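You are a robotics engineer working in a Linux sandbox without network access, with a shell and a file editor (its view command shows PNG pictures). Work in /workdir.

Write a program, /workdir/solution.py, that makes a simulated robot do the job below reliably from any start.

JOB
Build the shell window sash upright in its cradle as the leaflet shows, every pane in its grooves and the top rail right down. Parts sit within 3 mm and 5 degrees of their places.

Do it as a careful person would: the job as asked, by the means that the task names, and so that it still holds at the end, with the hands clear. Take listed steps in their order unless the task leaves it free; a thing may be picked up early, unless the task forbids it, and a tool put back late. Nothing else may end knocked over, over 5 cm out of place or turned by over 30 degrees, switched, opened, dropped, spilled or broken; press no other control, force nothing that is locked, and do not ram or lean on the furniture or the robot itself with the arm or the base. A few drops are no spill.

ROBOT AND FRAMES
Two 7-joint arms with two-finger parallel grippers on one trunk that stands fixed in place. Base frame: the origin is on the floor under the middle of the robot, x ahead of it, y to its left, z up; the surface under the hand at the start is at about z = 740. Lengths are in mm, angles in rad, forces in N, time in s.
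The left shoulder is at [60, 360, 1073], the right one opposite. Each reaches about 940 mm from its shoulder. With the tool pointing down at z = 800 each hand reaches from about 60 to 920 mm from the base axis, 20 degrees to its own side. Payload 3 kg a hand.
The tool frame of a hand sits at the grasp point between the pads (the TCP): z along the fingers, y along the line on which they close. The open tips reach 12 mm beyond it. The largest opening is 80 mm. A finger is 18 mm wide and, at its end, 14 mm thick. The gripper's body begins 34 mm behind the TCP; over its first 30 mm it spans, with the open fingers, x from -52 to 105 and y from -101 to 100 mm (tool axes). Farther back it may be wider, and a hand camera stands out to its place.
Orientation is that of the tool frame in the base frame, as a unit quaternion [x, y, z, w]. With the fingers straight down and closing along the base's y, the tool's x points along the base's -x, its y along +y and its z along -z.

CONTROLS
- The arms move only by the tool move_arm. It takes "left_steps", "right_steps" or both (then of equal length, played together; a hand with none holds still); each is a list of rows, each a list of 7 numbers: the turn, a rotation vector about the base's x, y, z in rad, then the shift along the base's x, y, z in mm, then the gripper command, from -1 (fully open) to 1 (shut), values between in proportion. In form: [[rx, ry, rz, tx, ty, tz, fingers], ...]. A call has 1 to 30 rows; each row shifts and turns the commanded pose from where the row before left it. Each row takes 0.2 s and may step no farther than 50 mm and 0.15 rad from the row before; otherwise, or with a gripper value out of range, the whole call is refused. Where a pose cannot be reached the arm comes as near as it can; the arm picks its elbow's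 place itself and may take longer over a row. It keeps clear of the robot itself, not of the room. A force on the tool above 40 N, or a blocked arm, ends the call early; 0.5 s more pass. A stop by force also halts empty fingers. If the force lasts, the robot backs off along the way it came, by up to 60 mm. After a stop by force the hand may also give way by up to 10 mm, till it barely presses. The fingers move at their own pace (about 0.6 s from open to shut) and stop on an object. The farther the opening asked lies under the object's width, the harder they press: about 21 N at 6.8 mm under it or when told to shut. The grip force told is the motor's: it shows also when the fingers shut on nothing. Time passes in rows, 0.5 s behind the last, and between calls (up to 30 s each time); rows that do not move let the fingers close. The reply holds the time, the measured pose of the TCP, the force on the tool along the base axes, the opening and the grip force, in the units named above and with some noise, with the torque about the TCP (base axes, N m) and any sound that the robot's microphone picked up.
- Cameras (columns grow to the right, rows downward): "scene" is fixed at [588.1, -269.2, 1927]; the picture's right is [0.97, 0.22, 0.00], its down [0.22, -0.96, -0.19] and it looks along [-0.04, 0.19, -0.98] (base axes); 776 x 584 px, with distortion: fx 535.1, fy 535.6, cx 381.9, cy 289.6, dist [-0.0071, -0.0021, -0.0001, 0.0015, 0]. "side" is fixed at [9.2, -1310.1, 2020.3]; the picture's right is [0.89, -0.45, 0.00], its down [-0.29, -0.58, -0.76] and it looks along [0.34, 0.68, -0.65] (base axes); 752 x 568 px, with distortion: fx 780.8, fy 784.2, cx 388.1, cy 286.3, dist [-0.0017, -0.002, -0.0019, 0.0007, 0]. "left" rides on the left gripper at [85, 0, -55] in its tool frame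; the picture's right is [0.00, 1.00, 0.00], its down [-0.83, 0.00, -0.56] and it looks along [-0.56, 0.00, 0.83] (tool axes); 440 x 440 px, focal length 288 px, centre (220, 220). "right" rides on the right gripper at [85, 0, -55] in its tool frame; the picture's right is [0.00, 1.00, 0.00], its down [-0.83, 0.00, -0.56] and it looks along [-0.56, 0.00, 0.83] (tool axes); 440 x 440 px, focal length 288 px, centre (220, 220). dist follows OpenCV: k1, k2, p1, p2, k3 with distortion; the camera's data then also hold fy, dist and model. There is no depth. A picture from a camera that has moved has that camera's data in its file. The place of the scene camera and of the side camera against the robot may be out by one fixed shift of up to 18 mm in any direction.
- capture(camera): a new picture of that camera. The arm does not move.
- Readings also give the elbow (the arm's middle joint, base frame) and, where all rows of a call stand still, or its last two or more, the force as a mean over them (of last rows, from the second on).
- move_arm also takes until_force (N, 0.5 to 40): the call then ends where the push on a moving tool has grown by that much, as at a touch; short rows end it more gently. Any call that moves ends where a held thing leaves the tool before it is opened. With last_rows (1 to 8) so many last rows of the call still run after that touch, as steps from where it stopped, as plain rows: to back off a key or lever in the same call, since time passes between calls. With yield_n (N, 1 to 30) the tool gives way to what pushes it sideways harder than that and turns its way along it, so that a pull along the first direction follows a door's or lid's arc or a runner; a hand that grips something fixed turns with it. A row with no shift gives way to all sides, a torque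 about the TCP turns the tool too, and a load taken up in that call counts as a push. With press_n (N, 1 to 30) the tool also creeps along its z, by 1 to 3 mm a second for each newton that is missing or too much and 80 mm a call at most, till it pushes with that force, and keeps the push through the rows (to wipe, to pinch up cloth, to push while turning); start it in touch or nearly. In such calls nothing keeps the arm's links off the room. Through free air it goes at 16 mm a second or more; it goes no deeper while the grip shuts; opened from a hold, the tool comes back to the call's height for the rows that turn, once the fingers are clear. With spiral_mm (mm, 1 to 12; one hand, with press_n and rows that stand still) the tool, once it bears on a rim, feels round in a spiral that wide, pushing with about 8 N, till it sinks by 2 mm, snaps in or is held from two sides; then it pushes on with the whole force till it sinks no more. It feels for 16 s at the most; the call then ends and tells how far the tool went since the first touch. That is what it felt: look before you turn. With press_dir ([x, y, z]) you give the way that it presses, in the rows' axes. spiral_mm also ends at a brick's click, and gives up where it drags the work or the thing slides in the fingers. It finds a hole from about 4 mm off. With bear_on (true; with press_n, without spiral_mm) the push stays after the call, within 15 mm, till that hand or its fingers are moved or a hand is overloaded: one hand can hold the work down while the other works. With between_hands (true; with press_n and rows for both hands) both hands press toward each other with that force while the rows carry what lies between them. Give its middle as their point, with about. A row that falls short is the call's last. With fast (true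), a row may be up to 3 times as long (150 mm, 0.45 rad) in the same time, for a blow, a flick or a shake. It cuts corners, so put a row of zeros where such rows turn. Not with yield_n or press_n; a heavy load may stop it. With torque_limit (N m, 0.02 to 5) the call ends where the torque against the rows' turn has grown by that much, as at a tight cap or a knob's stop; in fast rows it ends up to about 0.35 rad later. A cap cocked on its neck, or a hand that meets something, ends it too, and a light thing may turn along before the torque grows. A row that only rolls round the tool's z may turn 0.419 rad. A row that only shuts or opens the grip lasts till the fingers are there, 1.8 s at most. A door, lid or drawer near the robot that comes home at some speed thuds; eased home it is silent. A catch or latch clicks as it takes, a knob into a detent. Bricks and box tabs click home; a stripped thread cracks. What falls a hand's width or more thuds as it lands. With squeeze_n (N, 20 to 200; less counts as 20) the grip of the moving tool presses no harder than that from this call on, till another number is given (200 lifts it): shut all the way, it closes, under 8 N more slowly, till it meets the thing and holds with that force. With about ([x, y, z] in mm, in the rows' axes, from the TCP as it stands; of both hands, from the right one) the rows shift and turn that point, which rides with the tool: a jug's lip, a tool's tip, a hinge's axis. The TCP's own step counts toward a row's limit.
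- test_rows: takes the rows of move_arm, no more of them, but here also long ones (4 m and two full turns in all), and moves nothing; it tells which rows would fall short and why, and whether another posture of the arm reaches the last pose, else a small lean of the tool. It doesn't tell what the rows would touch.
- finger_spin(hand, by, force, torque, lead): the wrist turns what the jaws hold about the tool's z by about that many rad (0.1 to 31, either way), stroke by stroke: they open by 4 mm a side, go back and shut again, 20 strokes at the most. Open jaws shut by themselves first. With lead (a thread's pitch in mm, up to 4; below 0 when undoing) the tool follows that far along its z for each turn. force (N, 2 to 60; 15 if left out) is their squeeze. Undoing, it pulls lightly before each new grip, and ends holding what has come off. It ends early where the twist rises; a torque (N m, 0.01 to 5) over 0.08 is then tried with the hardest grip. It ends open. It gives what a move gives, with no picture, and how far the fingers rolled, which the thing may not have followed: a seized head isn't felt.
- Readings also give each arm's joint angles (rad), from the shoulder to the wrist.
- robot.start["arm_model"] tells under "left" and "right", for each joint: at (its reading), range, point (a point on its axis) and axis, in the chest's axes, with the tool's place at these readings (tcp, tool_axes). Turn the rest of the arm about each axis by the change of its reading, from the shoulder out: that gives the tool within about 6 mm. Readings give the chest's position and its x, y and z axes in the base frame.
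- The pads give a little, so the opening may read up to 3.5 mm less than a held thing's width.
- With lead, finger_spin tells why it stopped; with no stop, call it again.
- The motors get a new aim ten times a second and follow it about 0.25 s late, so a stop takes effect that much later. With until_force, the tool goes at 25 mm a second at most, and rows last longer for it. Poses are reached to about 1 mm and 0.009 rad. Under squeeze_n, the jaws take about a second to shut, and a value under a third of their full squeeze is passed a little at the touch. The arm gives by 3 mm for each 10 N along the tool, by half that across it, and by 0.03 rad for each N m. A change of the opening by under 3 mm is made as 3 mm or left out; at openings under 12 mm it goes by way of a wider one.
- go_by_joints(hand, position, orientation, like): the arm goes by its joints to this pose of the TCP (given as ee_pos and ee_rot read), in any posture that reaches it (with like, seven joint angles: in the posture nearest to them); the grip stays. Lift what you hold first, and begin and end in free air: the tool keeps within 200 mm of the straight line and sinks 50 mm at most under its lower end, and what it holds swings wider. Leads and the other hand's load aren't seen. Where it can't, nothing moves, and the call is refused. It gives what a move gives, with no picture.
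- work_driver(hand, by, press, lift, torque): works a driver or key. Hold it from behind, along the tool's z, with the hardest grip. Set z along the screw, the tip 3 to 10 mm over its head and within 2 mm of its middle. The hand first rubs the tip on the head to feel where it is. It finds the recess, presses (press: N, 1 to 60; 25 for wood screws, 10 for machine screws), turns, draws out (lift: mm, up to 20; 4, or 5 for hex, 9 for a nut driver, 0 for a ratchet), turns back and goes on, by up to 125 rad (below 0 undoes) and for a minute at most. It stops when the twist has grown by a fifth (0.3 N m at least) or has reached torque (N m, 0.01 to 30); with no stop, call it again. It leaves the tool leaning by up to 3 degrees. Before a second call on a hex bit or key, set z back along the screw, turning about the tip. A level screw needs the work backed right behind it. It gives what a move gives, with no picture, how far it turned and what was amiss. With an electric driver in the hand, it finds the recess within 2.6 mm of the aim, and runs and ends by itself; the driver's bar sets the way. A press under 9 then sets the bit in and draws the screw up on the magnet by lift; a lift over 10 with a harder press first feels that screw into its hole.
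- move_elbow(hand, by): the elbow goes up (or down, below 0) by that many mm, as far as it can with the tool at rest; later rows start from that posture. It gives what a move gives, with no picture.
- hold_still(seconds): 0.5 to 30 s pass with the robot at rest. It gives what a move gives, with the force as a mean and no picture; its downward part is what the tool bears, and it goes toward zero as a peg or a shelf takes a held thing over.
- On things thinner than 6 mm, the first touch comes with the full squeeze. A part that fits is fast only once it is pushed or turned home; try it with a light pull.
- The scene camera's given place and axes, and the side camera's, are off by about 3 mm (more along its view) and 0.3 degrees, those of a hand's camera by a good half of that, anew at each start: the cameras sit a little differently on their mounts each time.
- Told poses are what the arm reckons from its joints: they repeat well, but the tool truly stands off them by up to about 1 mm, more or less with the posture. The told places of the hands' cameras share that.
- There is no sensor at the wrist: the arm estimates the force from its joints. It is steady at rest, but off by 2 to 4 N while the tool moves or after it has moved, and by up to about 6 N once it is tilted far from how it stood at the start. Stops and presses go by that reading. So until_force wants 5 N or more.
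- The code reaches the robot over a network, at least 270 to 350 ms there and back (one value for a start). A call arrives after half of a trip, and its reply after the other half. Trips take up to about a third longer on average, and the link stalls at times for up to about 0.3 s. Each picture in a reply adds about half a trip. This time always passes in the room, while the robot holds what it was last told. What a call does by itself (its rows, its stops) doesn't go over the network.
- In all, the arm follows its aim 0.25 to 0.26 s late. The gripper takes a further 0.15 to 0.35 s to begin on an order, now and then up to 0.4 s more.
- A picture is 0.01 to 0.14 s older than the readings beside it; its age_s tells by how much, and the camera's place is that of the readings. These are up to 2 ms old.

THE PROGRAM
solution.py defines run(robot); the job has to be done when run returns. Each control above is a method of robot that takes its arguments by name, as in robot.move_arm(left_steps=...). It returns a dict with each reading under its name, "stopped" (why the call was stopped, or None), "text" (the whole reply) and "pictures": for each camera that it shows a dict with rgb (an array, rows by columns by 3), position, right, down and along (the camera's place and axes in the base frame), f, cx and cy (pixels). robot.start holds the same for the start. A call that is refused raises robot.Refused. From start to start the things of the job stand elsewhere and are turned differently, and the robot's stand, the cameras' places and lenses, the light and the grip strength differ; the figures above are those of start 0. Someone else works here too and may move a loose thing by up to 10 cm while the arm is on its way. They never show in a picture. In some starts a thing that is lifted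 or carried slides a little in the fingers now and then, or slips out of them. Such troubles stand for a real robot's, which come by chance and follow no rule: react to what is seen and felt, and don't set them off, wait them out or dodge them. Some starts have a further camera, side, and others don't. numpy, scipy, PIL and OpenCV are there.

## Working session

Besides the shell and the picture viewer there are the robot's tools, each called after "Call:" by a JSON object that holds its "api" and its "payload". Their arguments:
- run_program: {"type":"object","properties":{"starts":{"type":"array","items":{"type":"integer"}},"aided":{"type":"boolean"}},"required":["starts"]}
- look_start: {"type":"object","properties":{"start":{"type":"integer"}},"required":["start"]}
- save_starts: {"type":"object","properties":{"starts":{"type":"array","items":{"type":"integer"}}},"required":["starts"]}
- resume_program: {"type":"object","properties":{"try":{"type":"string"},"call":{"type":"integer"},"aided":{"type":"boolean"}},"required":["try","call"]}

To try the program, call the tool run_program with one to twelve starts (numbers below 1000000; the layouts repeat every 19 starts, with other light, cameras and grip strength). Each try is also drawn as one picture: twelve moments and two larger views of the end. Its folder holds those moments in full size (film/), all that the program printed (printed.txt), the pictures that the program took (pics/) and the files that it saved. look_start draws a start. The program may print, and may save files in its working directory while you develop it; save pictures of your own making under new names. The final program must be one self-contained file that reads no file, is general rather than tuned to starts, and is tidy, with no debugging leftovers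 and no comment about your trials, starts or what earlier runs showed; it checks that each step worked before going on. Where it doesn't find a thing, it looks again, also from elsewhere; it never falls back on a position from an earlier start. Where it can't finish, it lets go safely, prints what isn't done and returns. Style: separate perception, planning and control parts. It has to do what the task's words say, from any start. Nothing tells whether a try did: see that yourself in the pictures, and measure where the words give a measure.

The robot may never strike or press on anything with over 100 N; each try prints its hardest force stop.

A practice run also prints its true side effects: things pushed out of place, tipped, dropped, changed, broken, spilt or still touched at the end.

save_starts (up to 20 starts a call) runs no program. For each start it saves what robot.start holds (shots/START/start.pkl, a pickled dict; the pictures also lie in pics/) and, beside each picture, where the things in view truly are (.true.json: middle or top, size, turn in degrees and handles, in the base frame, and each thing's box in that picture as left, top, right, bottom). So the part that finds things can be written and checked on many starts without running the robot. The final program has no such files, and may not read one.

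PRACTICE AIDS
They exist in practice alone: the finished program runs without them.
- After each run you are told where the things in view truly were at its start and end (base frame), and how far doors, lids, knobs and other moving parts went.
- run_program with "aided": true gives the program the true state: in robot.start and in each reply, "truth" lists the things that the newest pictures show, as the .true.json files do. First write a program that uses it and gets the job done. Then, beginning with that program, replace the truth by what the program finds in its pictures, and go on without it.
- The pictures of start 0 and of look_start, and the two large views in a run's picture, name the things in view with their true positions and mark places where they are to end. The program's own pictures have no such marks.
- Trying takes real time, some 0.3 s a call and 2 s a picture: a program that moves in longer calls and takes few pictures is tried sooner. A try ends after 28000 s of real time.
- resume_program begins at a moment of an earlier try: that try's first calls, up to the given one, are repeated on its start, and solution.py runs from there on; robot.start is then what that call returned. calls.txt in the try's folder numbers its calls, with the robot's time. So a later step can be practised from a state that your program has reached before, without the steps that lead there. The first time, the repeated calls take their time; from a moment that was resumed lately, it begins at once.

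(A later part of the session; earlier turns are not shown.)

View /workdir/runs/008_start4/film.png

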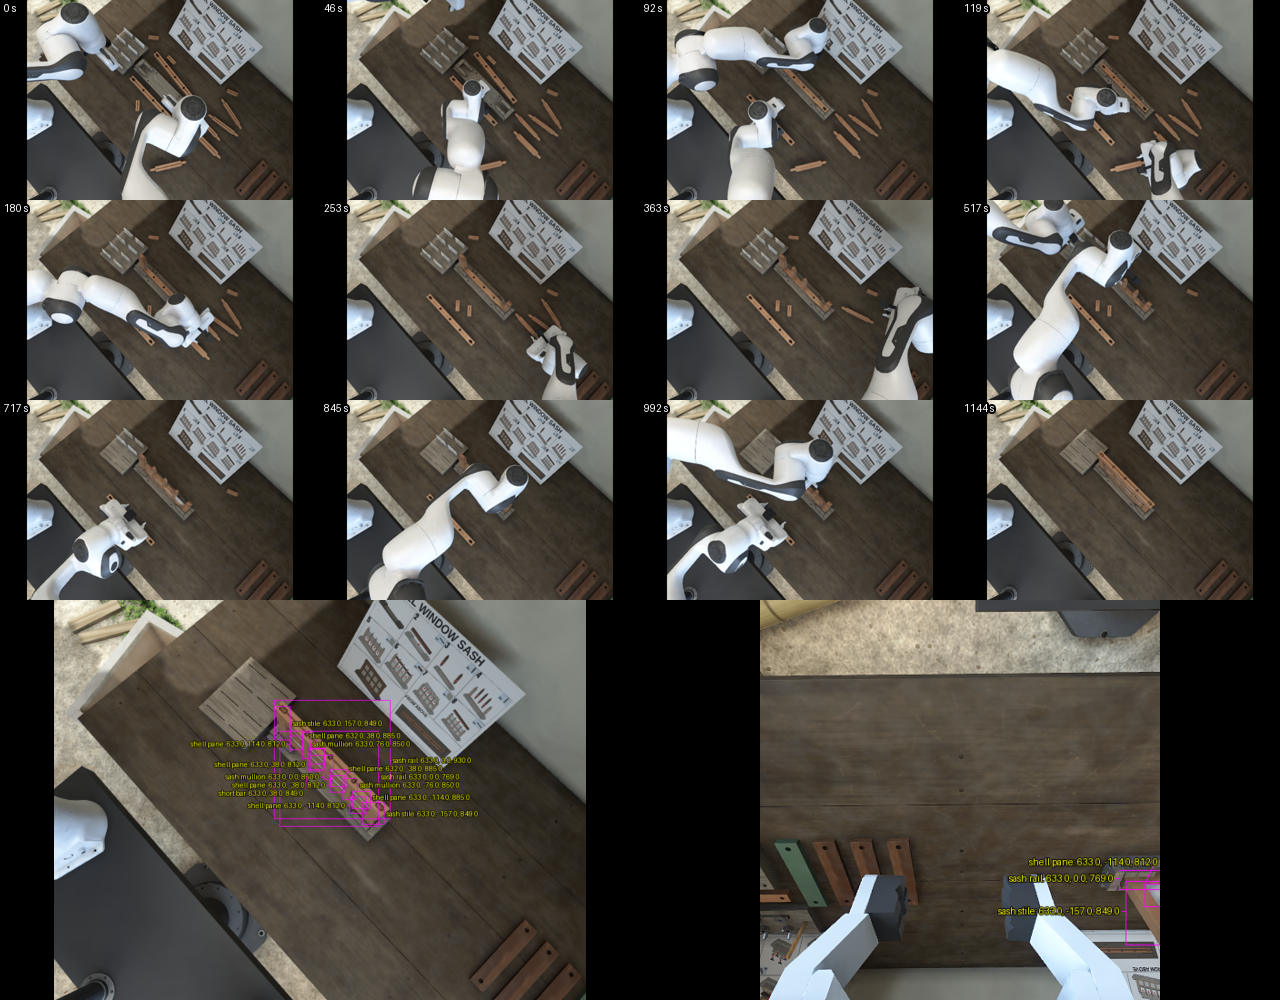

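```bash
cd /workdir && grep -v "align_view\|fingers \|fit fit " runs/008_start4/log.txt | cut -c1-200
```

```text
[0 t0]  fit camera_mount sash v1 0.94/214 [-0.2 -1.6  1.6] [-0.  0.  0.] 
[0 t0]  fit camera_mount sash v1 0.90/209 [ 0.9 -2.   0.4] [-0.1  0.   0. ] 
[15 t25] stock leaflet[878.  12. 740.] cradle[633.   0. 740.] rack[620. 308. 740.] rail[720.   3. 754.] rail[545. -10. 754.] stile[ 371. -307.  753.] mullion[ 802. -347.  748.] mullion[ 724. -360.  74
[15 t25] == bottom rail right from [545.2  -9.8 753.9] tilt 0 cost 5.2 lift 0.0 open 52 cpu 10 wall 29
[17 t40]  fit look_closer rail v1 0.99/553 [ 0.2 -0.2  0.7] [-0. -0. -0.]  truth-fit [-0.3 -0.  -0.6]
[19 t44]  feel 9 [ 0.3  0.2 -0.4] [-0.1  0.1 -0.1] F [-1.0, -0.4, 1.4]
[23 t54]  watch (array([271.2,  52.9, 928. ]), np.float64(-8.0))
[25 t59]  feel 12 [-0.   0.   1.8] [-0.5 -0.1 -0. ] F [-2.3, -1.3, 5.7]
[28 t63]  fit height_above rail v1 0.98/257 [-0.1  0.1 -0. ] [ 0. -0.  0.]  truth-fit [-0.4 -0.4  0. ]
[28 t63]  height bottom rail 0.1
[28 t63] == aside rail to [388.4   0.3 754. ] right from [720.2   2.7 754. ] tilt 0 cost 2.1 lift 0.0 open 40 cpu 11 wall 62
[30 t66]  fit look_closer rail v1 0.99/554 [ 0.  -0.2  0.8] [-0.  0. -0.]  truth-fit [-0.3 -0.5 -0.8]
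[32 t70]  feel 9 [ 0.1 -0.1  0. ] [ 0.1 -0.1  0.1] F [-0.9, 1.9, 0.7]
[36 t84] move_arm {'until_force': 8} stopped in row 10 (right hand): the force on the tool changed by as much as was asked; the commanded pose now 
[36 t84]  feel 8 [0.5 0.2 1. ] [ 0.   0.2 -0.2] F [0.7, 0.7, 1.4]
[38 t87] == aside bar to [493.4 -34.7 747. ] left from [779.2  89.9 747. ] tilt 0 cost 0.4 lift 0.0 open 46 cpu 11 wall 85
[40 t92]  fit look_closer bar v1 0.98/194 [-1.4  0.5  0. ] [-0.  -0.  -1.7]  truth-fit [ 1.2 -0.4 -0. ]
[42 t96]  feel 9 [-0.3 -0.   0.1] [-0.1 -0.2  0. ] F [-0.2, -0.2, 0.4]
[47 t113]  feel 8 [ 0.8 -0.6  0.6] [-0.   0.1 -0.3] F [-1.2, -0.9, 0.7]
[49 t116] == stile 1 right from [ 370.7 -307.4  752.6] tilt 45 cost 1.2 lift 0.0 open 52 cpu 12 wall 109
[51 t119]  fit look_closer stile v1 1.00/460 [-0.  -0.4  0.5] [ 0.   0.  -0.1]  truth-fit [-0.6  0.8 -0.1]
[53 t124]  feel 9 [-0.6 -0.6 -0.1] [-0.1  0.  -0.1] F [0.7, 0.4, 0.5]
[59 t146]  watch (array([333.8, 157.7, 950.4]), np.float64(0.0))
[61 t150]  feel 12 [0.3 0.2 1.8] [-0.  -0.   0.3] F [2.3, 1.5, 1.6]
[64 t153]  fit height_above stile v1 0.93/148 [0.1 0.  0.9] [-0.1  0.  -0. ]  truth-fit [-0.2 -0.3 -1.3]
[64 t153]  height stile 1 0.9
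[64 t153] == stile 2 left from [ 588.  -368.3  753.4] tilt 45 cost 2.9 lift 0.0 open 52 cpu 12 wall 162
[70 t180]  fit look_closer stile v1 0.38/461 [3.  1.3 0. ] [0.  0.  0.3] 
[73 t189]  fit look_closer mullion v1 0.99/188 [ 0.  -0.2  0. ] [-0. -0.  0.]  truth-fit [-0.6 -0.6 -0.2]
[73 t189]  fit look_closer mullion v1 0.99/190 [ 0.  -0.   0.1] [ 0. -0. -0.]  truth-fit [-0.4 -0.4 -0.2]
[73 t189]  fit look_closer mullion v1 0.97/244 [ 0.  -0.1  0. ] [ 0. -0. -0.]  truth-fit [-0.2  0.1 -0.3]
[73 t189]  fit look_closer bar v1 0.99/109 [ 0.4 -0.3  0. ] [ 0.  -0.   0.3] 
[73 t189]  fit look_closer bar v1 0.00/0 [0. 0. 0.] [0. 0. 0.] 
[73 t189]  fit look_closer bar v1 0.00/0 [0. 0. 0.] [0. 0. 0.] 
[73 t189]  fit look_closer rail v1 0.91/148 [-0.1 -0.2  0. ] [0.  0.  0.1]  truth-fit [ 0.6 -0.  -0. ]
[73 t189]  fit look_closer bar v1 0.00/0 [0. 0. 0.] [0. 0. 0.]  truth-fit [ 0.6 -0.3  0. ]
[73 t189] stock leaflet[878.  12. 740.] cradle[633.   0. 740.] rack[620. 308. 740.] mullion[ 802. -347.  748.] mullion[ 724. -360.  748.] mullion[ 658. -308.  748.] bar[ 891. -272.  747.] bar[466.  28
[73 t189] == stile 2 left from [ 508.3 -310.8  753.1] tilt 39 cost 5.0 lift 0.0 open 52 cpu 14 wall 190
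[75 t196]  fit look_closer stile v1 1.00/480 [-1.3  0.7 -0.1] [ 0. -0. -0.]  truth-fit [ 1.1 -0.9  0.1]
[77 t200]  feel 9 [ 0.5 -0.1 -0.7] [-0.   0.3  0.2] F [-1.1, 0.6, -0.5]
[83 t222]  watch (array([ 333., -155.,  950.]), np.float64(0.0))
[85 t226]  feel 12 [-0.3  0.2  2.4] [-0.3  0.   0. ] F [-0.2, -0.4, 4.1]
[88 t229]  fit height_above stile v1 0.93/147 [0.  0.  0.1] [-0.2  0.  -0. ]  truth-fit [-0.8 -0.3 -0.5]
[88 t229]  height stile 2 0.1
[88 t229] == mullion 1 right from [ 658.2 -308.1  748.3] tilt 45 cost 1.6 lift 0.0 open 46 cpu 16 wall 235
[91 t239]  fit look_closer mullion v1 1.00/427 [-0.1 -0.6  0.2] [-0. -0.  0.]  truth-fit [-0.1  0.7 -0.5]
[93 t244]  feel 9 [0.3 0.5 0.2] [-0.1 -0.   0.1] F [1.4, 1.0, 1.1]
[101 t279]  watch (array([333.9,  77.5, 950.3]), np.float64(-0.0))
[103 t283]  feel 12 [0.5 0.5 1.8] [-0.2 -0.1 -0.1] F [1.0, 1.7, 2.9]
[106 t286]  fit height_above mullion v1 0.93/135 [ 0.  -0.   0.4] [-0.3  0.  -0. ]  truth-fit [-0.3 -0.2 -0.8]
[106 t286]  height mullion 1 0.4
[106 t286] == mullion 2 right from [ 724.4 -359.6  748.2] tilt 45 cost 7.8 lift 0.0 open 34 cpu 18 wall 313
[111 t306]  fit look_closer mullion v1 1.00/428 [-0.5 -0.7  0.3] [-0. -0. -0.]  truth-fit [ 0.1  0.2 -0.5]
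[113 t310]  feel 9 [-0.2 -0.8  0.5] [-0.1 -0.1 -0. ] F [0.6, 0.7, 2.5]
[118 t326]  watch (array([334.3,   1.6, 949. ]), np.float64(-0.0))
[120 t330]  feel 12 [-0.2  0.2  1.4] [ 0.  -0.1 -0. ] F [2.6, 2.8, 1.8]
[123 t332]  fit height_above mullion v1 0.97/128 [ 0.   0.  -0.2] [-0.1  0.   0. ]  truth-fit [-0.5 -0.3 -0.2]
[123 t332]  height mullion 2 -0.2
[123 t332] == mullion 3 right from [ 801.6 -347.4  748.2] tilt 45 cost 5.0 lift 10.0 open 46 cpu 19 wall 368
[127 t346]  fit look_closer mullion v1 1.00/427 [-0.3 -0.6  0.3] [ 0. -0.  0.]  truth-fit [-0.2  0.  -0.5]
[129 t350]  feel 9 [ 0.   0.4 -0.5] [ 0.   0.1 -0.1] F [-0.1, 1.7, -1.3]
[131 t357] move_arm {} heard: thud|stopped in row 16 (right hand): the held thing left the tool; the commanded pose is now the measured one
[134 t366]  fit look_closer bar v1 0.98/113 [-0.3 -0.3  0. ] [ 0. -0.  0.] 
[134 t366]  fit look_closer bar v1 0.00/0 [0. 0. 0.] [0. 0. 0.] 
[134 t366]  fit look_closer bar v1 0.00/0 [0. 0. 0.] [0. 0. 0.] 
[134 t366]  fit look_closer rail v1 0.00/0 [0. 0. 0.] [0. 0. 0.]  truth-fit [ 0.6 -0.  -0. ]
[134 t366]  fit look_closer bar v1 0.00/0 [0. 0. 0.] [0. 0. 0.]  truth-fit [ 0.6 -0.3  0. ]
[134 t366] stock leaflet[878.  12. 740.] cradle[633.   0. 740.] rack[620. 308. 740.] bar[ 890. -273.  747.] bar[466.  28. 747.] bar[798. 258. 747.] rail[388.   0. 754.] bar[493. -35. 747.] mullion[ 74
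[134 t366] == mullion 3 right from [ 742.1 -301.3  748. ] tilt 45 cost 4.9 lift 10.0 open 46 cpu 20 wall 390
[136 t373]  fit look_closer mullion v1 1.00/426 [-0.4 -0.5  0.3] [ 0. -0. -0.]  truth-fit [-0.7  0.8 -0.4]
[138 t378]  feel 9 [-0.5  0.1  0.1] [ 0.1  0.1 -0. ] F [-0.1, 2.1, -0.1]
[143 t398]  watch (array([334.5, -73.8, 949.7]), np.float64(-0.0))
[145 t401]  feel 12 [ 0.5 -0.3  0.1] [ 0.   0.  -0.1] F [-2.1, 1.1, -0.5]
[148 t404]  fit height_above mullion v1 0.96/135 [0.  0.1 0.2] [-0.2  0.  -0. ]  truth-fit [-0.6 -0.4 -0.6]
[148 t404]  height mullion 3 0.2
[148 t404] == lower pane 1 left from [532.8 345.9 779. ] tilt 0 cost 17.5 lift 70.0 open 26 cpu 21 wall 428
[151 t415]  fit look_closer pane v1 0.90/49 [ 1.7 -0.   0. ] [-0.1  1.5 -0.1]  truth-fit [ 0.4  0.1 -0. ]
[153 t419]  feel 9 [-0.3  0.   0. ] [0.2 0.  0.2] F [-0.4, -1.2, 0.5]
[157 t431]  watch (array([321.6, 116.3, 974.2]), np.float64(0.0))
[159 t438]  feel 12 [0.4 0.1 0.1] [-0.2  0.1 -0. ] F [0.0, 0.0, -0.4]
[162 t441]  fit height_above pane v1 0.82/22 [0. 0. 2.] [ 0.1  0.  -0. ]  truth-fit [-0.2 -0.3 -2.7]
[162 t441]  height lower pane 1 2.0
[162 t441] PRESS lower pane 1 2.0096939943286998
[164 t446] move_arm {'until_force': 22} stops so far: 1, the hardest at 47 N|stopped in row 4 (left hand): the force on the tool passed its limit at 47 N (the readings are from after the 
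[164 t446]  feel 22 [ 5.9 -4.1 36.3] [-3.2 -0.7 -0.2] F [0.0, -0.6, 1.2]
[165 t447] move_arm {} stops so far: 1, the hardest at 47 N
[166 t447]  fit height_above pane v1 0.82/22 [0.  0.  2.1] [ 0.1  0.  -0. ]  truth-fit [-0.2 -0.3 -2.8]
[166 t447]  height lower pane 1 2.1
[166 t447] PRESS lower pane 1 2.0849955361635466
[167 t454] move_arm {} stops so far: 1, the hardest at 47 N
[168 t459] move_arm {} stops so far: 2, the hardest at 47 N|stopped in row 21 (left hand): the force on the tool passed its limit at 40 N (the readings are from after the
[168 t459] SETBACK the left arm was stopped: stopped in row 21 (left hand): the force on the tool passed its limit at 40 N (the readings are from after the stop); the commanded pose is now the measure
[169 t464] move_arm {} stops so far: 2, the hardest at 47 N
[170 t464]  fit look_closer bar v1 0.00/0 [0. 0. 0.] [0. 0. 0.] 
[170 t464]  fit look_closer bar v1 0.97/120 [-0.7 -0.1  0. ] [-0.   0.  -0.2] 
[170 t464]  fit look_closer bar v1 1.00/82 [-0.1 -0.5 -0. ] [ 0.  -0.  -0.8] 
[170 t464]  fit look_closer rail v1 0.98/463 [-1.1 -0.2 -0. ] [-0.   0.  -0.3]  truth-fit [ 1.7  0.2 -0. ]
[170 t464]  fit look_closer bar v1 0.97/95 [-1.1 -0.8  0. ] [-0.   0.  -0.1]  truth-fit [ 1.7  0.5 -0. ]
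[170 t464] stock leaflet[878.  12. 740.] cradle[633.   0. 740.] rack[620. 308. 740.] bar[ 890. -273.  747.] bar[465.  28. 747.] bar[798. 257. 747.] rail[387.  -0. 754.] bar[492. -35. 747.] missing []
[170 t464] == lower pane 2 right from [539.3 258.2 779. ] tilt 0 cost 17.5 lift 70.0 open 26 cpu 24 wall 480
[171 t472] move_arm {} stops so far: 2, the hardest at 47 N
[172 t476] move_arm {} stops so far: 2, the hardest at 47 N
[173 t477] go_by_joints {'hand': 'left'} stops so far: 2, the hardest at 47 N
[174 t484] move_arm {} stops so far: 2, the hardest at 47 N
[175 t484]  fit look_closer pane v1 0.81/58 [ 2.8 -0.2  0. ] [-0.   0.6  0. ]  truth-fit [-1.2  1.  -0. ]
[176 t486] move_arm {} stops so far: 2, the hardest at 47 N
[177 t488] move_arm {'until_force': 9} stops so far: 2, the hardest at 47 N
[177 t488]  feel 9 [-0.  -0.2  0.4] [-0.   0.2 -0.1] F [-0.9, 0.0, 0.0]
[178 t490] move_arm {} stops so far: 2, the hardest at 47 N
[179 t494] move_arm {} stops so far: 2, the hardest at 47 N
[180 t501] move_arm {} stops so far: 2, the hardest at 47 N
[181 t501]  watch (array([305.3, 127.3, 980.9]), np.float64(-15.0))
[183 t508] move_arm {'until_force': 12} stops so far: 2, the hardest at 47 N
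[183 t508]  feel 12 [0.2 0.5 0.4] [-0.1 -0.2  0.2] F [0.7, 0.8, 3.3]
[184 t509] move_arm {} stops so far: 2, the hardest at 47 N
[185 t511] move_arm {} stops so far: 2, the hardest at 47 N
[186 t511]  fit height_above pane v1 0.80/20 [-0.   0.  -0.5] [ 0.1 -0.  -0. ]  truth-fit [-0.4 -0.3 -0.2]
[186 t511]  height lower pane 2 -0.4
[186 t511] == lower pane 3 left from [588.7 350.1 779. ] tilt 0 cost 17.5 lift 70.0 open 26 cpu 27 wall 521
[187 t517] move_arm {} stops so far: 2, the hardest at 47 N
[188 t517]  fit look_closer pane v1 0.96/47 [ 1.6  0.2 -0. ] [-0.   0.4 -0.1]  truth-fit [ 0.7 -0.3  0. ]
[189 t520] move_arm {} stops so far: 2, the hardest at 47 N
[190 t522] move_arm {'until_force': 9} stops so far: 2, the hardest at 47 N
[190 t522]  feel 9 [-0.6  0.5  0.1] [-0.2 -0.   0. ] F [-1.3, 1.5, -1.0]
[191 t523] move_arm {} stops so far: 2, the hardest at 47 N
[192 t528] move_arm {} stops so far: 2, the hardest at 47 N
[193 t530] go_by_joints {'hand': 'right'} stops so far: 2, the hardest at 47 N
[194 t535] move_arm {} stops so far: 2, the hardest at 47 N
[195 t540] move_arm {} stops so far: 2, the hardest at 47 N
[196 t540]  watch (array([ 332.6,  -36.3, 1011.2]), np.float64(0.0))
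[198 t547] move_arm {'until_force': 12} stops so far: 2, the hardest at 47 N
[198 t547]  feel 12 [-0.1 -0.2  0.3] [0.1 0.  0.1] F [0.3, 0.1, -0.2]
[199 t548] move_arm {} stops so far: 2, the hardest at 47 N
[200 t550] move_arm {} stops so far: 2, the hardest at 47 N
[201 t550]  fit height_above pane v1 1.00/21 [0.  0.  0.9] [ 0.  0. -0.]  truth-fit [-0.5 -0.3 -1.6]
[201 t550]  height lower pane 3 0.9
[201 t550] == lower pane 4 left from [595.2 262.3 779. ] tilt 0 cost 17.5 lift 70.0 open 26 cpu 29 wall 561
[202 t556] move_arm {} stops so far: 2, the hardest at 47 N
[203 t559] move_arm {} stops so far: 2, the hardest at 47 N
[204 t559]  fit look_closer pane v1 0.97/76 [-0.2 -0.  -0. ] [-0.   0.2 -0.2]  truth-fit [ 2.  -0.3  0. ]
[205 t561] move_arm {} stops so far: 2, the hardest at 47 N
[206 t563] move_arm {'until_force': 9} stops so far: 2, the hardest at 47 N
[206 t563]  feel 9 [-0.6  0.2 -0.1] [ 0.2 -0.2  0.2] F [1.0, -0.4, 0.1]
[207 t565] move_arm {} stops so far: 2, the hardest at 47 N
[208 t570] move_arm {} stops so far: 2, the hardest at 47 N
[209 t575] move_arm {} stops so far: 2, the hardest at 47 N
[210 t580] move_arm {} stops so far: 2, the hardest at 47 N
[211 t580]  watch (array([ 333. , -111.6, 1011.8]), np.float64(-0.0))
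[213 t587] move_arm {'until_force': 12} stops so far: 2, the hardest at 47 N
[213 t587]  feel 12 [ 0.  -0.2  0.3] [-0.3  0.  -0.1] F [-0.3, -1.4, -1.6]
[214 t588] move_arm {} stops so far: 2, the hardest at 47 N
[215 t590] move_arm {} stops so far: 2, the hardest at 47 N
[216 t590]  fit height_above pane v1 1.00/21 [0. 0. 1.] [ 0.  0. -0.]  truth-fit [-0.7 -0.3 -1.7]
[216 t590]  height lower pane 4 1.0
[216 t590] == short bar 1 left from [465.1  28.1 747. ] tilt 0 cost 14.7 lift 54.0 open 46 cpu 30 wall 602
[217 t596] move_arm {} stops so far: 2, the hardest at 47 N
[218 t602] move_arm {} stops so far: 2, the hardest at 47 N
[219 t602]  fit look_closer bar v1 0.97/194 [0.1 0.7 0.1] [ 0.  -0.  -0.1] 
[220 t604] move_arm {} stops so far: 2, the hardest at 47 N
[221 t606] move_arm {'until_force': 9} stops so far: 2, the hardest at 47 N
[221 t606]  feel 9 [-0.  -0.4 -0.1] [-0.1  0.2  0.1] F [-1.0, -2.1, -1.1]
[222 t608] move_arm {} stops so far: 2, the hardest at 47 N
[223 t614] move_arm {} stops so far: 2, the hardest at 47 N
[224 t622] move_arm {} stops so far: 2, the hardest at 47 N
[225 t622]  watch (array([324.3,  72.3, 980.1]), np.float64(8.0))
[227 t628] move_arm {'until_force': 12} stops so far: 2, the hardest at 47 N
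[227 t628]  feel 12 [-0.1 -0.2 -0.3] [-0.2 -0.  -0.1] F [-0.4, -2.9, 0.1]
[228 t630] move_arm {} stops so far: 2, the hardest at 47 N
[229 t631] move_arm {} stops so far: 2, the hardest at 47 N
[230 t631]  fit height_above bar v1 0.67/78 [ 0.  -0.  -0.6] [-0.1  0.   0. ] 
[230 t631]  fit height_above bar v1 0.47/78 [-0.  -0.  -1.1] [ 0.1 -0.  -0. ] 
[230 t631]  fit height_above bar v1 0.73/37 [0.1 0.  4.7] [ 0.1  0.  -0. ] 
[230 t631]  fit height_above bar v1 0.78/36 [-0.  0. -3.] [ 0. -0. -0.] 
[230 t631]  fit height_above bar v1 0.38/39 [-0.  0. -3.] [-0. -0. -0.] 
[230 t631]  fit height_above bar v1 0.36/39 [-0.  -0.  -1.7] [-0. -0. -0.] 
[230 t631]  fit height_above bar v1 0.34/38 [ 0.  -0.1  3.8] [-0.  0.  0.] 
[230 t631]  fit height_above bar v1 0.76/41 [ 0. -0.  5.] [0. 0. 0.] 
[230 t631]  fit height_above bar v1 0.68/41 [-0.  -0.  -0.5] [-0. -0.  0.] 
[230 t631]  fit height_above bar v1 0.46/41 [ 0.  -0.1 -0.5] [ 0. -0.  0.] 
[230 t631]  fit height_above bar v1 0.45/40 [-0.  -0.1 -2. ] [ 0. -0.  0.] 
[230 t631]  fit height_above bar v1 0.25/40 [-0.  -0.  -1.3] [ 0. -0. -0.] 
[230 t631]  fit height_above bar v1 0.56/50 [0.  0.  6.6] [-0.  0.  0.] 
[230 t631]  fit height_above bar v1 0.44/57 [-0.  -0.  -0.6] [ 0.1 -0.  -0. ] 
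[230 t631]  height short bar 1 -0.5
[230 t631] == short bar 2 left from [492.3 -35.5 747. ] tilt 0 cost 14.7 lift 54.0 open 46 cpu 33 wall 640
< truncated lines 187-338 >
...[ 0.  0. -0.] 
[319 t891]  fit height_above pane v1 0.55/67 [-0.  -0.2 -4.1] [ 0. -0. -0.] 
[319 t891]  fit height_above pane v1 0.52/66 [ 0.1 -0.2  5.5] [-0.1 -0.  -0. ] 
[319 t891]  fit height_above pane v1 0.65/65 [ 0.  -0.3 -0.2] [ 0.1 -0.  -0. ] 
[319 t891]  fit height_above pane v1 0.48/77 [ 0.  -0.2  0.5] [ 0. -0. -0.] 
[319 t891]  fit height_above pane v1 0.48/73 [-0.1 -0.2 -5.2] [-0.  0. -0.] 
[319 t891]  fit height_above pane v1 0.51/70 [ 0.  -0.1  3. ] [-0.1 -0.   0. ] 
[319 t891]  fit height_above pane v1 0.45/69 [-0.  -0.1 -2.2] [-0.  0. -0.] 
[319 t891]  height upper pane 1 20.0
[319 t891] PRESS upper pane 1 20.010774622416307
[320 t899] move_arm {} stops so far: 2, the hardest at 47 N
[321 t900] move_arm {} stops so far: 2, the hardest at 47 N
[322 t903] move_arm {'until_force': 22} stops so far: 2, the hardest at 47 N
[322 t903]  feel 22 [ 1.5 -0.1  6.2] [-0.1 -0.2  0.3] F [0.2, -1.4, 11.3]
[323 t905] move_arm {} stops so far: 2, the hardest at 47 N
[324 t905]  fit height_above pane v1 0.00/0 [0. 0. 0.] [0. 0. 0.]  truth-fit [-0.2 -1.3 -1.1]
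[324 t905]  fit height_above pane v1 0.00/0 [0. 0. 0.] [0. 0. 0.]  truth-fit [-0.2 -1.3 -9.1]
[324 t905]  fit height_above pane v1 0.00/0 [0. 0. 0.] [0. 0. 0.]  truth-fit [ -0.2  -1.3 -17.1]
[324 t905]  fit height_above pane v1 0.00/0 [0. 0. 0.] [0. 0. 0.] 
[324 t905]  fit height_above pane v1 0.00/0 [0. 0. 0.] [0. 0. 0.] 
[324 t905]  fit height_above pane v1 0.00/0 [0. 0. 0.] [0. 0. 0.] 
[324 t905]  fit height_above pane v1 0.00/0 [0. 0. 0.] [0. 0. 0.] 
[324 t905]  fit height_above pane v1 0.00/0 [0. 0. 0.] [0. 0. 0.] 
[324 t905]  fit height_above pane v1 0.00/0 [0. 0. 0.] [0. 0. 0.] 
[324 t905]  fit height_above pane v1 0.00/0 [0. 0. 0.] [0. 0. 0.] 
[324 t905]  fit height_above pane v1 0.00/0 [0. 0. 0.] [0. 0. 0.] 
[324 t905]  fit height_above pane v1 0.00/0 [0. 0. 0.] [0. 0. 0.] 
[325 t911] move_arm {} stops so far: 2, the hardest at 47 N
[326 t911]  watch (array([ 352.6,    3.1, 1049. ]), np.float64(22.0))
[326 t911]  fit height_above pane v1 0.88/24 [0.  0.  0.2] [-0.  0.  0.]  truth-fit [-0.2 -1.3 -1.3]
[326 t911]  height upper pane 1 0.2
[326 t911] == upper pane 2 left from [651.  266.4 779. ] tilt 0 cost 0.0 lift 0.0 open 26 cpu 46 wall 889
[327 t915] move_arm {} stops so far: 2, the hardest at 47 N
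[328 t915]  fit look_closer pane v1 1.00/58 [-0.  -0.1  0. ] [ 0.  -0.  -0.1]  truth-fit [ 0.  -0.4 -0. ]
[329 t917] move_arm {} stops so far: 2, the hardest at 47 N
[330 t919] move_arm {'until_force': 9} stops so far: 2, the hardest at 47 N
[330 t919]  feel 9 [ 0.  0. -0.] [-0.1  0.1  0. ] F [-0.1, -1.0, 0.6]
[331 t921] move_arm {} stops so far: 2, the hardest at 47 N
[332 t926] move_arm {} stops so far: 2, the hardest at 47 N
[333 t931] move_arm {} stops so far: 2, the hardest at 47 N
[334 t936] move_arm {} stops so far: 2, the hardest at 47 N
[335 t936]  watch (array([ 321.4,   40.3, 1010.8]), np.float64(0.0))
[337 t943] move_arm {'until_force': 12} stops so far: 2, the hardest at 47 N
[337 t943]  feel 12 [ 0.  -0.5  0.8] [ 0.1 -0.1  0.1] F [0.5, -1.0, 0.4]
[338 t945] move_arm {} stops so far: 2, the hardest at 47 N
[339 t946] move_arm {} stops so far: 2, the hardest at 47 N
[340 t946]  fit height_above pane v1 0.54/26 [ 0.  -0.   0.4] [ 0.1  0.  -0. ]  truth-fit [-0.4 -0.3 -1.5]
[340 t946]  fit height_above pane v1 0.18/50 [-0.  -0.1 -3.8] [-0. -0.  0.]  truth-fit [-0.3 -0.2 -5.3]
[340 t946]  fit height_above pane v1 0.59/58 [-0.1 -0.  -3.3] [ 0.1  0.  -0. ]  truth-fit [ -0.3  -0.2 -13.8]
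[340 t946]  fit height_above pane v1 0.55/64 [-0.  -0.1 -1.2] [ 0.1 -0.  -0. ]  truth-fit [ -0.3  -0.2 -23.9]
[340 t946]  fit height_above pane v1 0.58/77 [ 0.  -0.1  7.2] [ 0.  0. -0.] 
[340 t946]  fit height_above pane v1 0.54/80 [-0.  -0.1  1. ] [ 0.1  0.  -0. ] 
[340 t946]  fit height_above pane v1 0.42/79 [ 0.  -0.   2.7] [-0.  0. -0.] 
[340 t946]  fit height_above pane v1 0.49/85 [-0.   0.   2.1] [-0.1 -0.   0. ] 
[340 t946]  fit height_above pane v1 0.39/88 [-0.  0.  1.] [-0.2 -0.   0. ] 
[340 t946]  fit height_above pane v1 0.45/88 [0.  0.1 7.4] [0.2 0.  0. ] 
[340 t946]  fit height_above pane v1 0.45/88 [0.  0.  6.5] [-0.1 -0.   0. ] 
[340 t946]  fit height_above pane v1 0.49/88 [-0.   0.1  1.4] [0. 0. 0.] 
[340 t946]  height upper pane 2 39.2
[340 t946] PRESS upper pane 2 39.24804779580495
[341 t953] move_arm {} stops so far: 2, the hardest at 47 N
[342 t954] move_arm {} stops so far: 2, the hardest at 47 N
[343 t958] move_arm {'until_force': 22} stops so far: 2, the hardest at 47 N
[343 t958]  feel 22 [ 0.7 -0.6  6.1] [-0.2 -0.3  0. ] F [-1.1, 1.2, 12.0]
[344 t960] move_arm {} stops so far: 2, the hardest at 47 N
[345 t960]  fit height_above pane v1 0.00/0 [0. 0. 0.] [0. 0. 0.]  truth-fit [-0.4 -1.3 -1.1]
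[345 t960]  fit height_above pane v1 0.00/0 [0. 0. 0.] [0. 0. 0.]  truth-fit [-0.4 -1.3 -9.1]
[345 t960]  fit height_above pane v1 0.00/0 [0. 0. 0.] [0. 0. 0.]  truth-fit [ -0.4  -1.3 -17.1]
[345 t960]  fit height_above pane v1 0.00/0 [0. 0. 0.] [0. 0. 0.] 
[345 t960]  fit height_above pane v1 0.00/0 [0. 0. 0.] [0. 0. 0.] 
[345 t960]  fit height_above pane v1 0.00/0 [0. 0. 0.] [0. 0. 0.] 
[345 t960]  fit height_above pane v1 0.00/0 [0. 0. 0.] [0. 0. 0.] 
[345 t960]  fit height_above pane v1 0.00/0 [0. 0. 0.] [0. 0. 0.] 
[345 t960]  fit height_above pane v1 0.00/0 [0. 0. 0.] [0. 0. 0.] 
[345 t960]  fit height_above pane v1 0.00/0 [0. 0. 0.] [0. 0. 0.] 
[345 t960]  fit height_above pane v1 0.00/0 [0. 0. 0.] [0. 0. 0.] 
[345 t960]  fit height_above pane v1 0.00/0 [0. 0. 0.] [0. 0. 0.] 
[346 t965] move_arm {} stops so far: 2, the hardest at 47 N
[347 t965]  watch (array([ 352.6,  -72.2, 1049.2]), np.float64(22.0))
[347 t965]  fit height_above pane v1 0.92/26 [ 0. -0.  1.] [ 0.1  0.  -0. ]  truth-fit [-0.4 -1.2 -2.1]
[347 t965]  height upper pane 2 1.0
[347 t965] == upper pane 3 left from [700.4 358.3 779. ] tilt 0 cost 0.0 lift 0.0 open 26 cpu 48 wall 945
[348 t970] move_arm {} stops so far: 2, the hardest at 47 N
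[349 t970]  fit look_closer pane v1 1.00/56 [-0.1 -0.   0. ] [-0.   0.  -0.1]  truth-fit [ 0.8 -0.3 -0. ]
[350 t972] move_arm {} stops so far: 2, the hardest at 47 N
[351 t975] move_arm {'until_force': 9} stops so far: 2, the hardest at 47 N
[351 t975]  feel 9 [-0.2  0.2 -0.8] [-0.1  0.1  0.1] F [-1.2, 0.5, 0.7]
[352 t976] move_arm {} stops so far: 2, the hardest at 47 N
[353 t981] move_arm {} stops so far: 2, the hardest at 47 N
[354 t986] move_arm {} stops so far: 2, the hardest at 47 N
[355 t992] move_arm {} stops so far: 2, the hardest at 47 N
[356 t992]  watch (array([ 321.5,  -35.2, 1011.2]), np.float64(-0.0))
[358 t999] move_arm {'until_force': 12} stops so far: 2, the hardest at 47 N
[358 t999]  feel 12 [0.2 0.4 1. ] [-0.1  0.2 -0.2] F [-0.8, -1.6, 2.0]
[359 t1000] move_arm {} stops so far: 2, the hardest at 47 N
[360 t1001] move_arm {} stops so far: 2, the hardest at 47 N
[361 t1001]  fit height_above pane v1 0.39/28 [0.  0.  1.3] [-0.  0.  0.]  truth-fit [-1.5 -0.3 -2.4]
[361 t1001]  fit height_above pane v1 0.29/28 [-0.   0.  -4.5] [-0.1 -0.   0. ]  truth-fit [-1.5 -0.3 -4.6]
[361 t1001]  fit height_above pane v1 0.57/56 [-0.1  0.1 -3.9] [-0.1  0.   0. ]  truth-fit [ -1.5  -0.4 -13.2]
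[361 t1001]  fit height_above pane v1 0.60/62 [-0.   0.1 -3.9] [-0.  0. -0.]  truth-fit [ -1.5  -0.4 -21.2]
[361 t1001]  fit height_above pane v1 0.59/76 [0.1 0.1 6.9] [0.1 0.  0. ] 
[361 t1001]  fit height_above pane v1 0.56/78 [0.  0.1 1.3] [0.1 0.  0. ] 
[361 t1001]  fit height_above pane v1 0.55/78 [ 0.   0.  -0.1] [ 0. -0.  0.] 
[361 t1001]  fit height_above pane v1 0.52/79 [-0.   0.  -3.4] [ 0.1 -0.   0. ] 
[361 t1001]  fit height_above pane v1 0.47/88 [0.1 0.1 6.6] [-0.2 -0.   0. ] 
[361 t1001]  fit height_above pane v1 0.45/87 [ 0.   0.  -0.1] [-0.1 -0.   0. ] 
[361 t1001]  fit height_above pane v1 0.45/86 [ 0.   0.  -1.9] [-0.  0.  0.] 
[361 t1001]  fit height_above pane v1 0.35/92 [0.  0.1 1.6] [-0.1 -0.   0. ] 
[361 t1001]  height upper pane 3 38.9
[361 t1001] PRESS upper pane 3 38.91917984870247
[362 t1007] move_arm {} stops so far: 2, the hardest at 47 N
[363 t1012] move_arm {} stops so far: 2, the hardest at 47 N
[364 t1016] move_arm {'until_force': 22} stops so far: 2, the hardest at 47 N
[364 t1016]  feel 22 [1.5 0.2 6. ] [ 0.2 -0.1 -0.1] F [1.5, 2.3, 13.9]
[365 t1018] move_arm {} stops so far: 2, the hardest at 47 N
[366 t1018]  fit height_above pane v1 0.00/0 [0. 0. 0.] [0. 0. 0.]  truth-fit [-0.5 -0.3 -1.1]
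[366 t1018]  fit height_above pane v1 0.00/0 [0. 0. 0.] [0. 0. 0.]  truth-fit [-0.5 -0.3 -9.1]
[366 t1018]  fit height_above pane v1 0.00/0 [0. 0. 0.] [0. 0. 0.]  truth-fit [ -0.5  -0.3 -17.1]
[366 t1018]  fit height_above pane v1 0.00/0 [0. 0. 0.] [0. 0. 0.] 
[366 t1018]  fit height_above pane v1 0.00/0 [0. 0. 0.] [0. 0. 0.] 
[366 t1018]  fit height_above pane v1 0.00/0 [0. 0. 0.] [0. 0. 0.] 
[366 t1018]  fit height_above pane v1 0.00/0 [0. 0. 0.] [0. 0. 0.] 
[366 t1018]  fit height_above pane v1 0.00/0 [0. 0. 0.] [0. 0. 0.] 
[366 t1018]  fit height_above pane v1 0.00/0 [0. 0. 0.] [0. 0. 0.] 
[366 t1018]  fit height_above pane v1 0.00/0 [0. 0. 0.] [0. 0. 0.] 
[366 t1018]  fit height_above pane v1 0.00/0 [0. 0. 0.] [0. 0. 0.] 
[366 t1018]  fit height_above pane v1 0.00/0 [0. 0. 0.] [0. 0. 0.] 
[367 t1024] move_arm {} stops so far: 2, the hardest at 47 N
[368 t1024]  watch (array([ 346.6,   79.5, 1012.2]), np.float64(-22.0))
[368 t1024]  fit height_above pane v1 1.00/23 [0.  0.  0.2] [ 0.2  0.  -0. ]  truth-fit [-0.5 -0.3 -1.3]
[368 t1024]  height upper pane 3 0.3
[368 t1024] == upper pane 4 left from [706.9 270.6 779. ] tilt 0 cost 0.0 lift 0.0 open 26 cpu 51 wall 1010
[369 t1031] move_arm {} stops so far: 2, the hardest at 47 N
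[370 t1035] move_arm {} stops so far: 2, the hardest at 47 N
[371 t1035]  fit look_closer pane v1 1.00/56 [-0.2 -0.   0. ] [-0.   0.3 -0.1]  truth-fit [ 0.3 -0.6 -0. ]
[372 t1037] move_arm {} stops so far: 2, the hardest at 47 N
[373 t1039] move_arm {'until_force': 9} stops so far: 2, the hardest at 47 N
[373 t1039]  feel 9 [-0.2  0.1 -0.1] [0.1 0.1 0.1] F [-0.3, 0.5, 2.1]
[374 t1041] move_arm {} stops so far: 2, the hardest at 47 N
[375 t1045] move_arm {} stops so far: 2, the hardest at 47 N
[376 t1047] go_by_joints {'hand': 'right'} stops so far: 2, the hardest at 47 N
[377 t1052] move_arm {} stops so far: 2, the hardest at 47 N
[378 t1057] move_arm {} stops so far: 2, the hardest at 47 N
[379 t1057]  watch (array([ 321.6, -111.7, 1011.3]), np.float64(0.0))
[381 t1064] move_arm {'until_force': 12} stops so far: 2, the hardest at 47 N
[381 t1064]  feel 12 [0.4 0.2 1. ] [-0. -0. -0.] F [-0.7, 0.1, 1.8]
[382 t1065] move_arm {} stops so far: 2, the hardest at 47 N
[383 t1066] move_arm {} stops so far: 2, the hardest at 47 N
[384 t1066]  fit height_above pane v1 0.71/28 [ 0.  -0.   0.4] [ 0.1  0.  -0. ]  truth-fit [-0.7 -0.2 -1.5]
[384 t1066]  fit height_above pane v1 0.35/26 [-0.1  0.  -5.1] [-0. -0.  0.]  truth-fit [-0.6 -0.3 -4. ]
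[384 t1066]  fit height_above pane v1 0.67/55 [-0.1  0.1 -4. ] [-0.2  0.   0. ]  truth-fit [ -0.6  -0.4 -13.1]
[384 t1066]  fit height_above pane v1 0.49/65 [0.  0.2 1.3] [-0.1  0.   0. ] 
[384 t1066]  fit height_above pane v1 0.44/77 [0.1 0.1 6.7] [-0.1  0.   0. ] 
[384 t1066]  fit height_above pane v1 0.49/77 [ 0.   0.1 -1. ] [ 0. -0.  0.] 
[384 t1066]  fit height_above pane v1 0.41/81 [-0.   0.1 -4. ] [ 0. -0.  0.] 
[384 t1066]  fit height_above pane v1 0.39/77 [-0.   0.1 -5.5] [0.1 0.  0. ] 
[384 t1066]  fit height_above pane v1 0.32/87 [0.  0.1 6.2] [0.1 0.  0. ] 
[384 t1066]  fit height_above pane v1 0.35/86 [ 0.  -0.   4.7] [ 0.2 -0.  -0. ] 
[384 t1066]  fit height_above pane v1 0.46/87 [-0.  -0.1 -1.9] [-0.2 -0.  -0. ] 
[384 t1066]  fit height_above pane v1 0.42/88 [ 0.  -0.1  1.6] [-0. -0. -0.] 
[384 t1066]  height upper pane 4 12.1
[384 t1066] PRESS upper pane 4 12.058534595343303
[385 t1073] move_arm {} stops so far: 2, the hardest at 47 N
[386 t1078] move_arm {} stops so far: 2, the hardest at 47 N
[387 t1080] move_arm {'until_force': 22} stops so far: 2, the hardest at 47 N
[387 t1080]  feel 22 [0.8 0.  6.1] [ 0.2 -0.1  0.2] F [-0.4, 1.1, 14.5]
[388 t1082] move_arm {} stops so far: 2, the hardest at 47 N
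[389 t1082]  fit height_above pane v1 0.00/0 [0. 0. 0.] [0. 0. 0.]  truth-fit [-0.7 -1.3 -1.1]
[389 t1082]  fit height_above pane v1 0.00/0 [0. 0. 0.] [0. 0. 0.]  truth-fit [-0.7 -1.3 -9.1]
[389 t1082]  fit height_above pane v1 0.00/0 [0. 0. 0.] [0. 0. 0.]  truth-fit [ -0.7  -1.3 -17.1]
[389 t1082]  fit height_above pane v1 0.00/0 [0. 0. 0.] [0. 0. 0.] 
[389 t1082]  fit height_above pane v1 0.00/0 [0. 0. 0.] [0. 0. 0.] 
[389 t1082]  fit height_above pane v1 0.00/0 [0. 0. 0.] [0. 0. 0.] 
[389 t1082]  fit height_above pane v1 0.00/0 [0. 0. 0.] [0. 0. 0.] 
[389 t1082]  fit height_above pane v1 0.00/0 [0. 0. 0.] [0. 0. 0.] 
[389 t1082]  fit height_above pane v1 0.00/0 [0. 0. 0.] [0. 0. 0.] 
[389 t1082]  fit height_above pane v1 0.00/0 [0. 0. 0.] [0. 0. 0.] 
[389 t1082]  fit height_above pane v1 0.00/0 [0. 0. 0.] [0. 0. 0.] 
[389 t1082]  fit height_above pane v1 0.00/0 [0. 0. 0.] [0. 0. 0.] 
[390 t1089] move_arm {} stops so far: 2, the hardest at 47 N
[391 t1089]  watch (array([ 404.7,   95.2, 1011.1]), np.float64(-42.0))
[391 t1089]  fit height_above pane v1 1.00/21 [-0.  -0.  -0.3] [ 0. -0. -0.]  truth-fit [-0.7 -1.3 -0.8]
[391 t1089]  height upper pane 4 -0.3
[391 t1089] == top rail right from [389.1  -0.5 754. ] tilt 0 cost 0.0 lift 0.0 open 52 cpu 54 wall 1076
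[392 t1094] move_arm {} stops so far: 2, the hardest at 47 N
[393 t1099] move_arm {} stops so far: 2, the hardest at 47 N
[394 t1101] go_by_joints {'hand': 'left'} stops so far: 2, the hardest at 47 N
[395 t1106] move_arm {} stops so far: 2, the hardest at 47 N
[396 t1106]  fit look_closer rail v1 0.98/557 [0.1 0.2 0.4] [-0. -0.  0.]  truth-fit [-0.2  0.2 -0.4]
[397 t1108] move_arm {} stops so far: 2, the hardest at 47 N
[398 t1111] move_arm {'until_force': 9} stops so far: 2, the hardest at 47 N
[398 t1111]  feel 9 [-0.3 -0.1 -0.1] [ 0.  -0.3  0.3] F [1.0, -0.1, 0.7]
[399 t1113] move_arm {} stops so far: 2, the hardest at 47 N
[400 t1116] move_arm {} stops so far: 2, the hardest at 47 N
[401 t1122] move_arm {} stops so far: 2, the hardest at 47 N
[402 t1122]  watch (array([ 318.8,  129. , 1037.5]), np.float64(-22.0))
[404 t1127] move_arm {'until_force': 12} stops so far: 2, the hardest at 47 N
[404 t1127]  feel 12 [0.6 0.1 1.9] [-0.1  0.   0.3] F [1.5, 2.4, 3.6]
[405 t1129] move_arm {} stops so far: 2, the hardest at 47 N
[406 t1131] move_arm {} stops so far: 2, the hardest at 47 N
[407 t1131]  fit height_above rail v1 0.88/315 [0.1 0.  0.2] [-0. -0. -0.]  truth-fit [-0.5 -0.3  0. ]
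[407 t1131]  height top rail 0.2
[408 t1137] move_arm {} stops so far: 2, the hardest at 47 N
[409 t1141] move_arm {} stops so far: 2, the hardest at 47 N
[410 t1143] go_by_joints {'hand': 'right'} stops so far: 2, the hardest at 47 N
[410 t1143] end wall 1118
```

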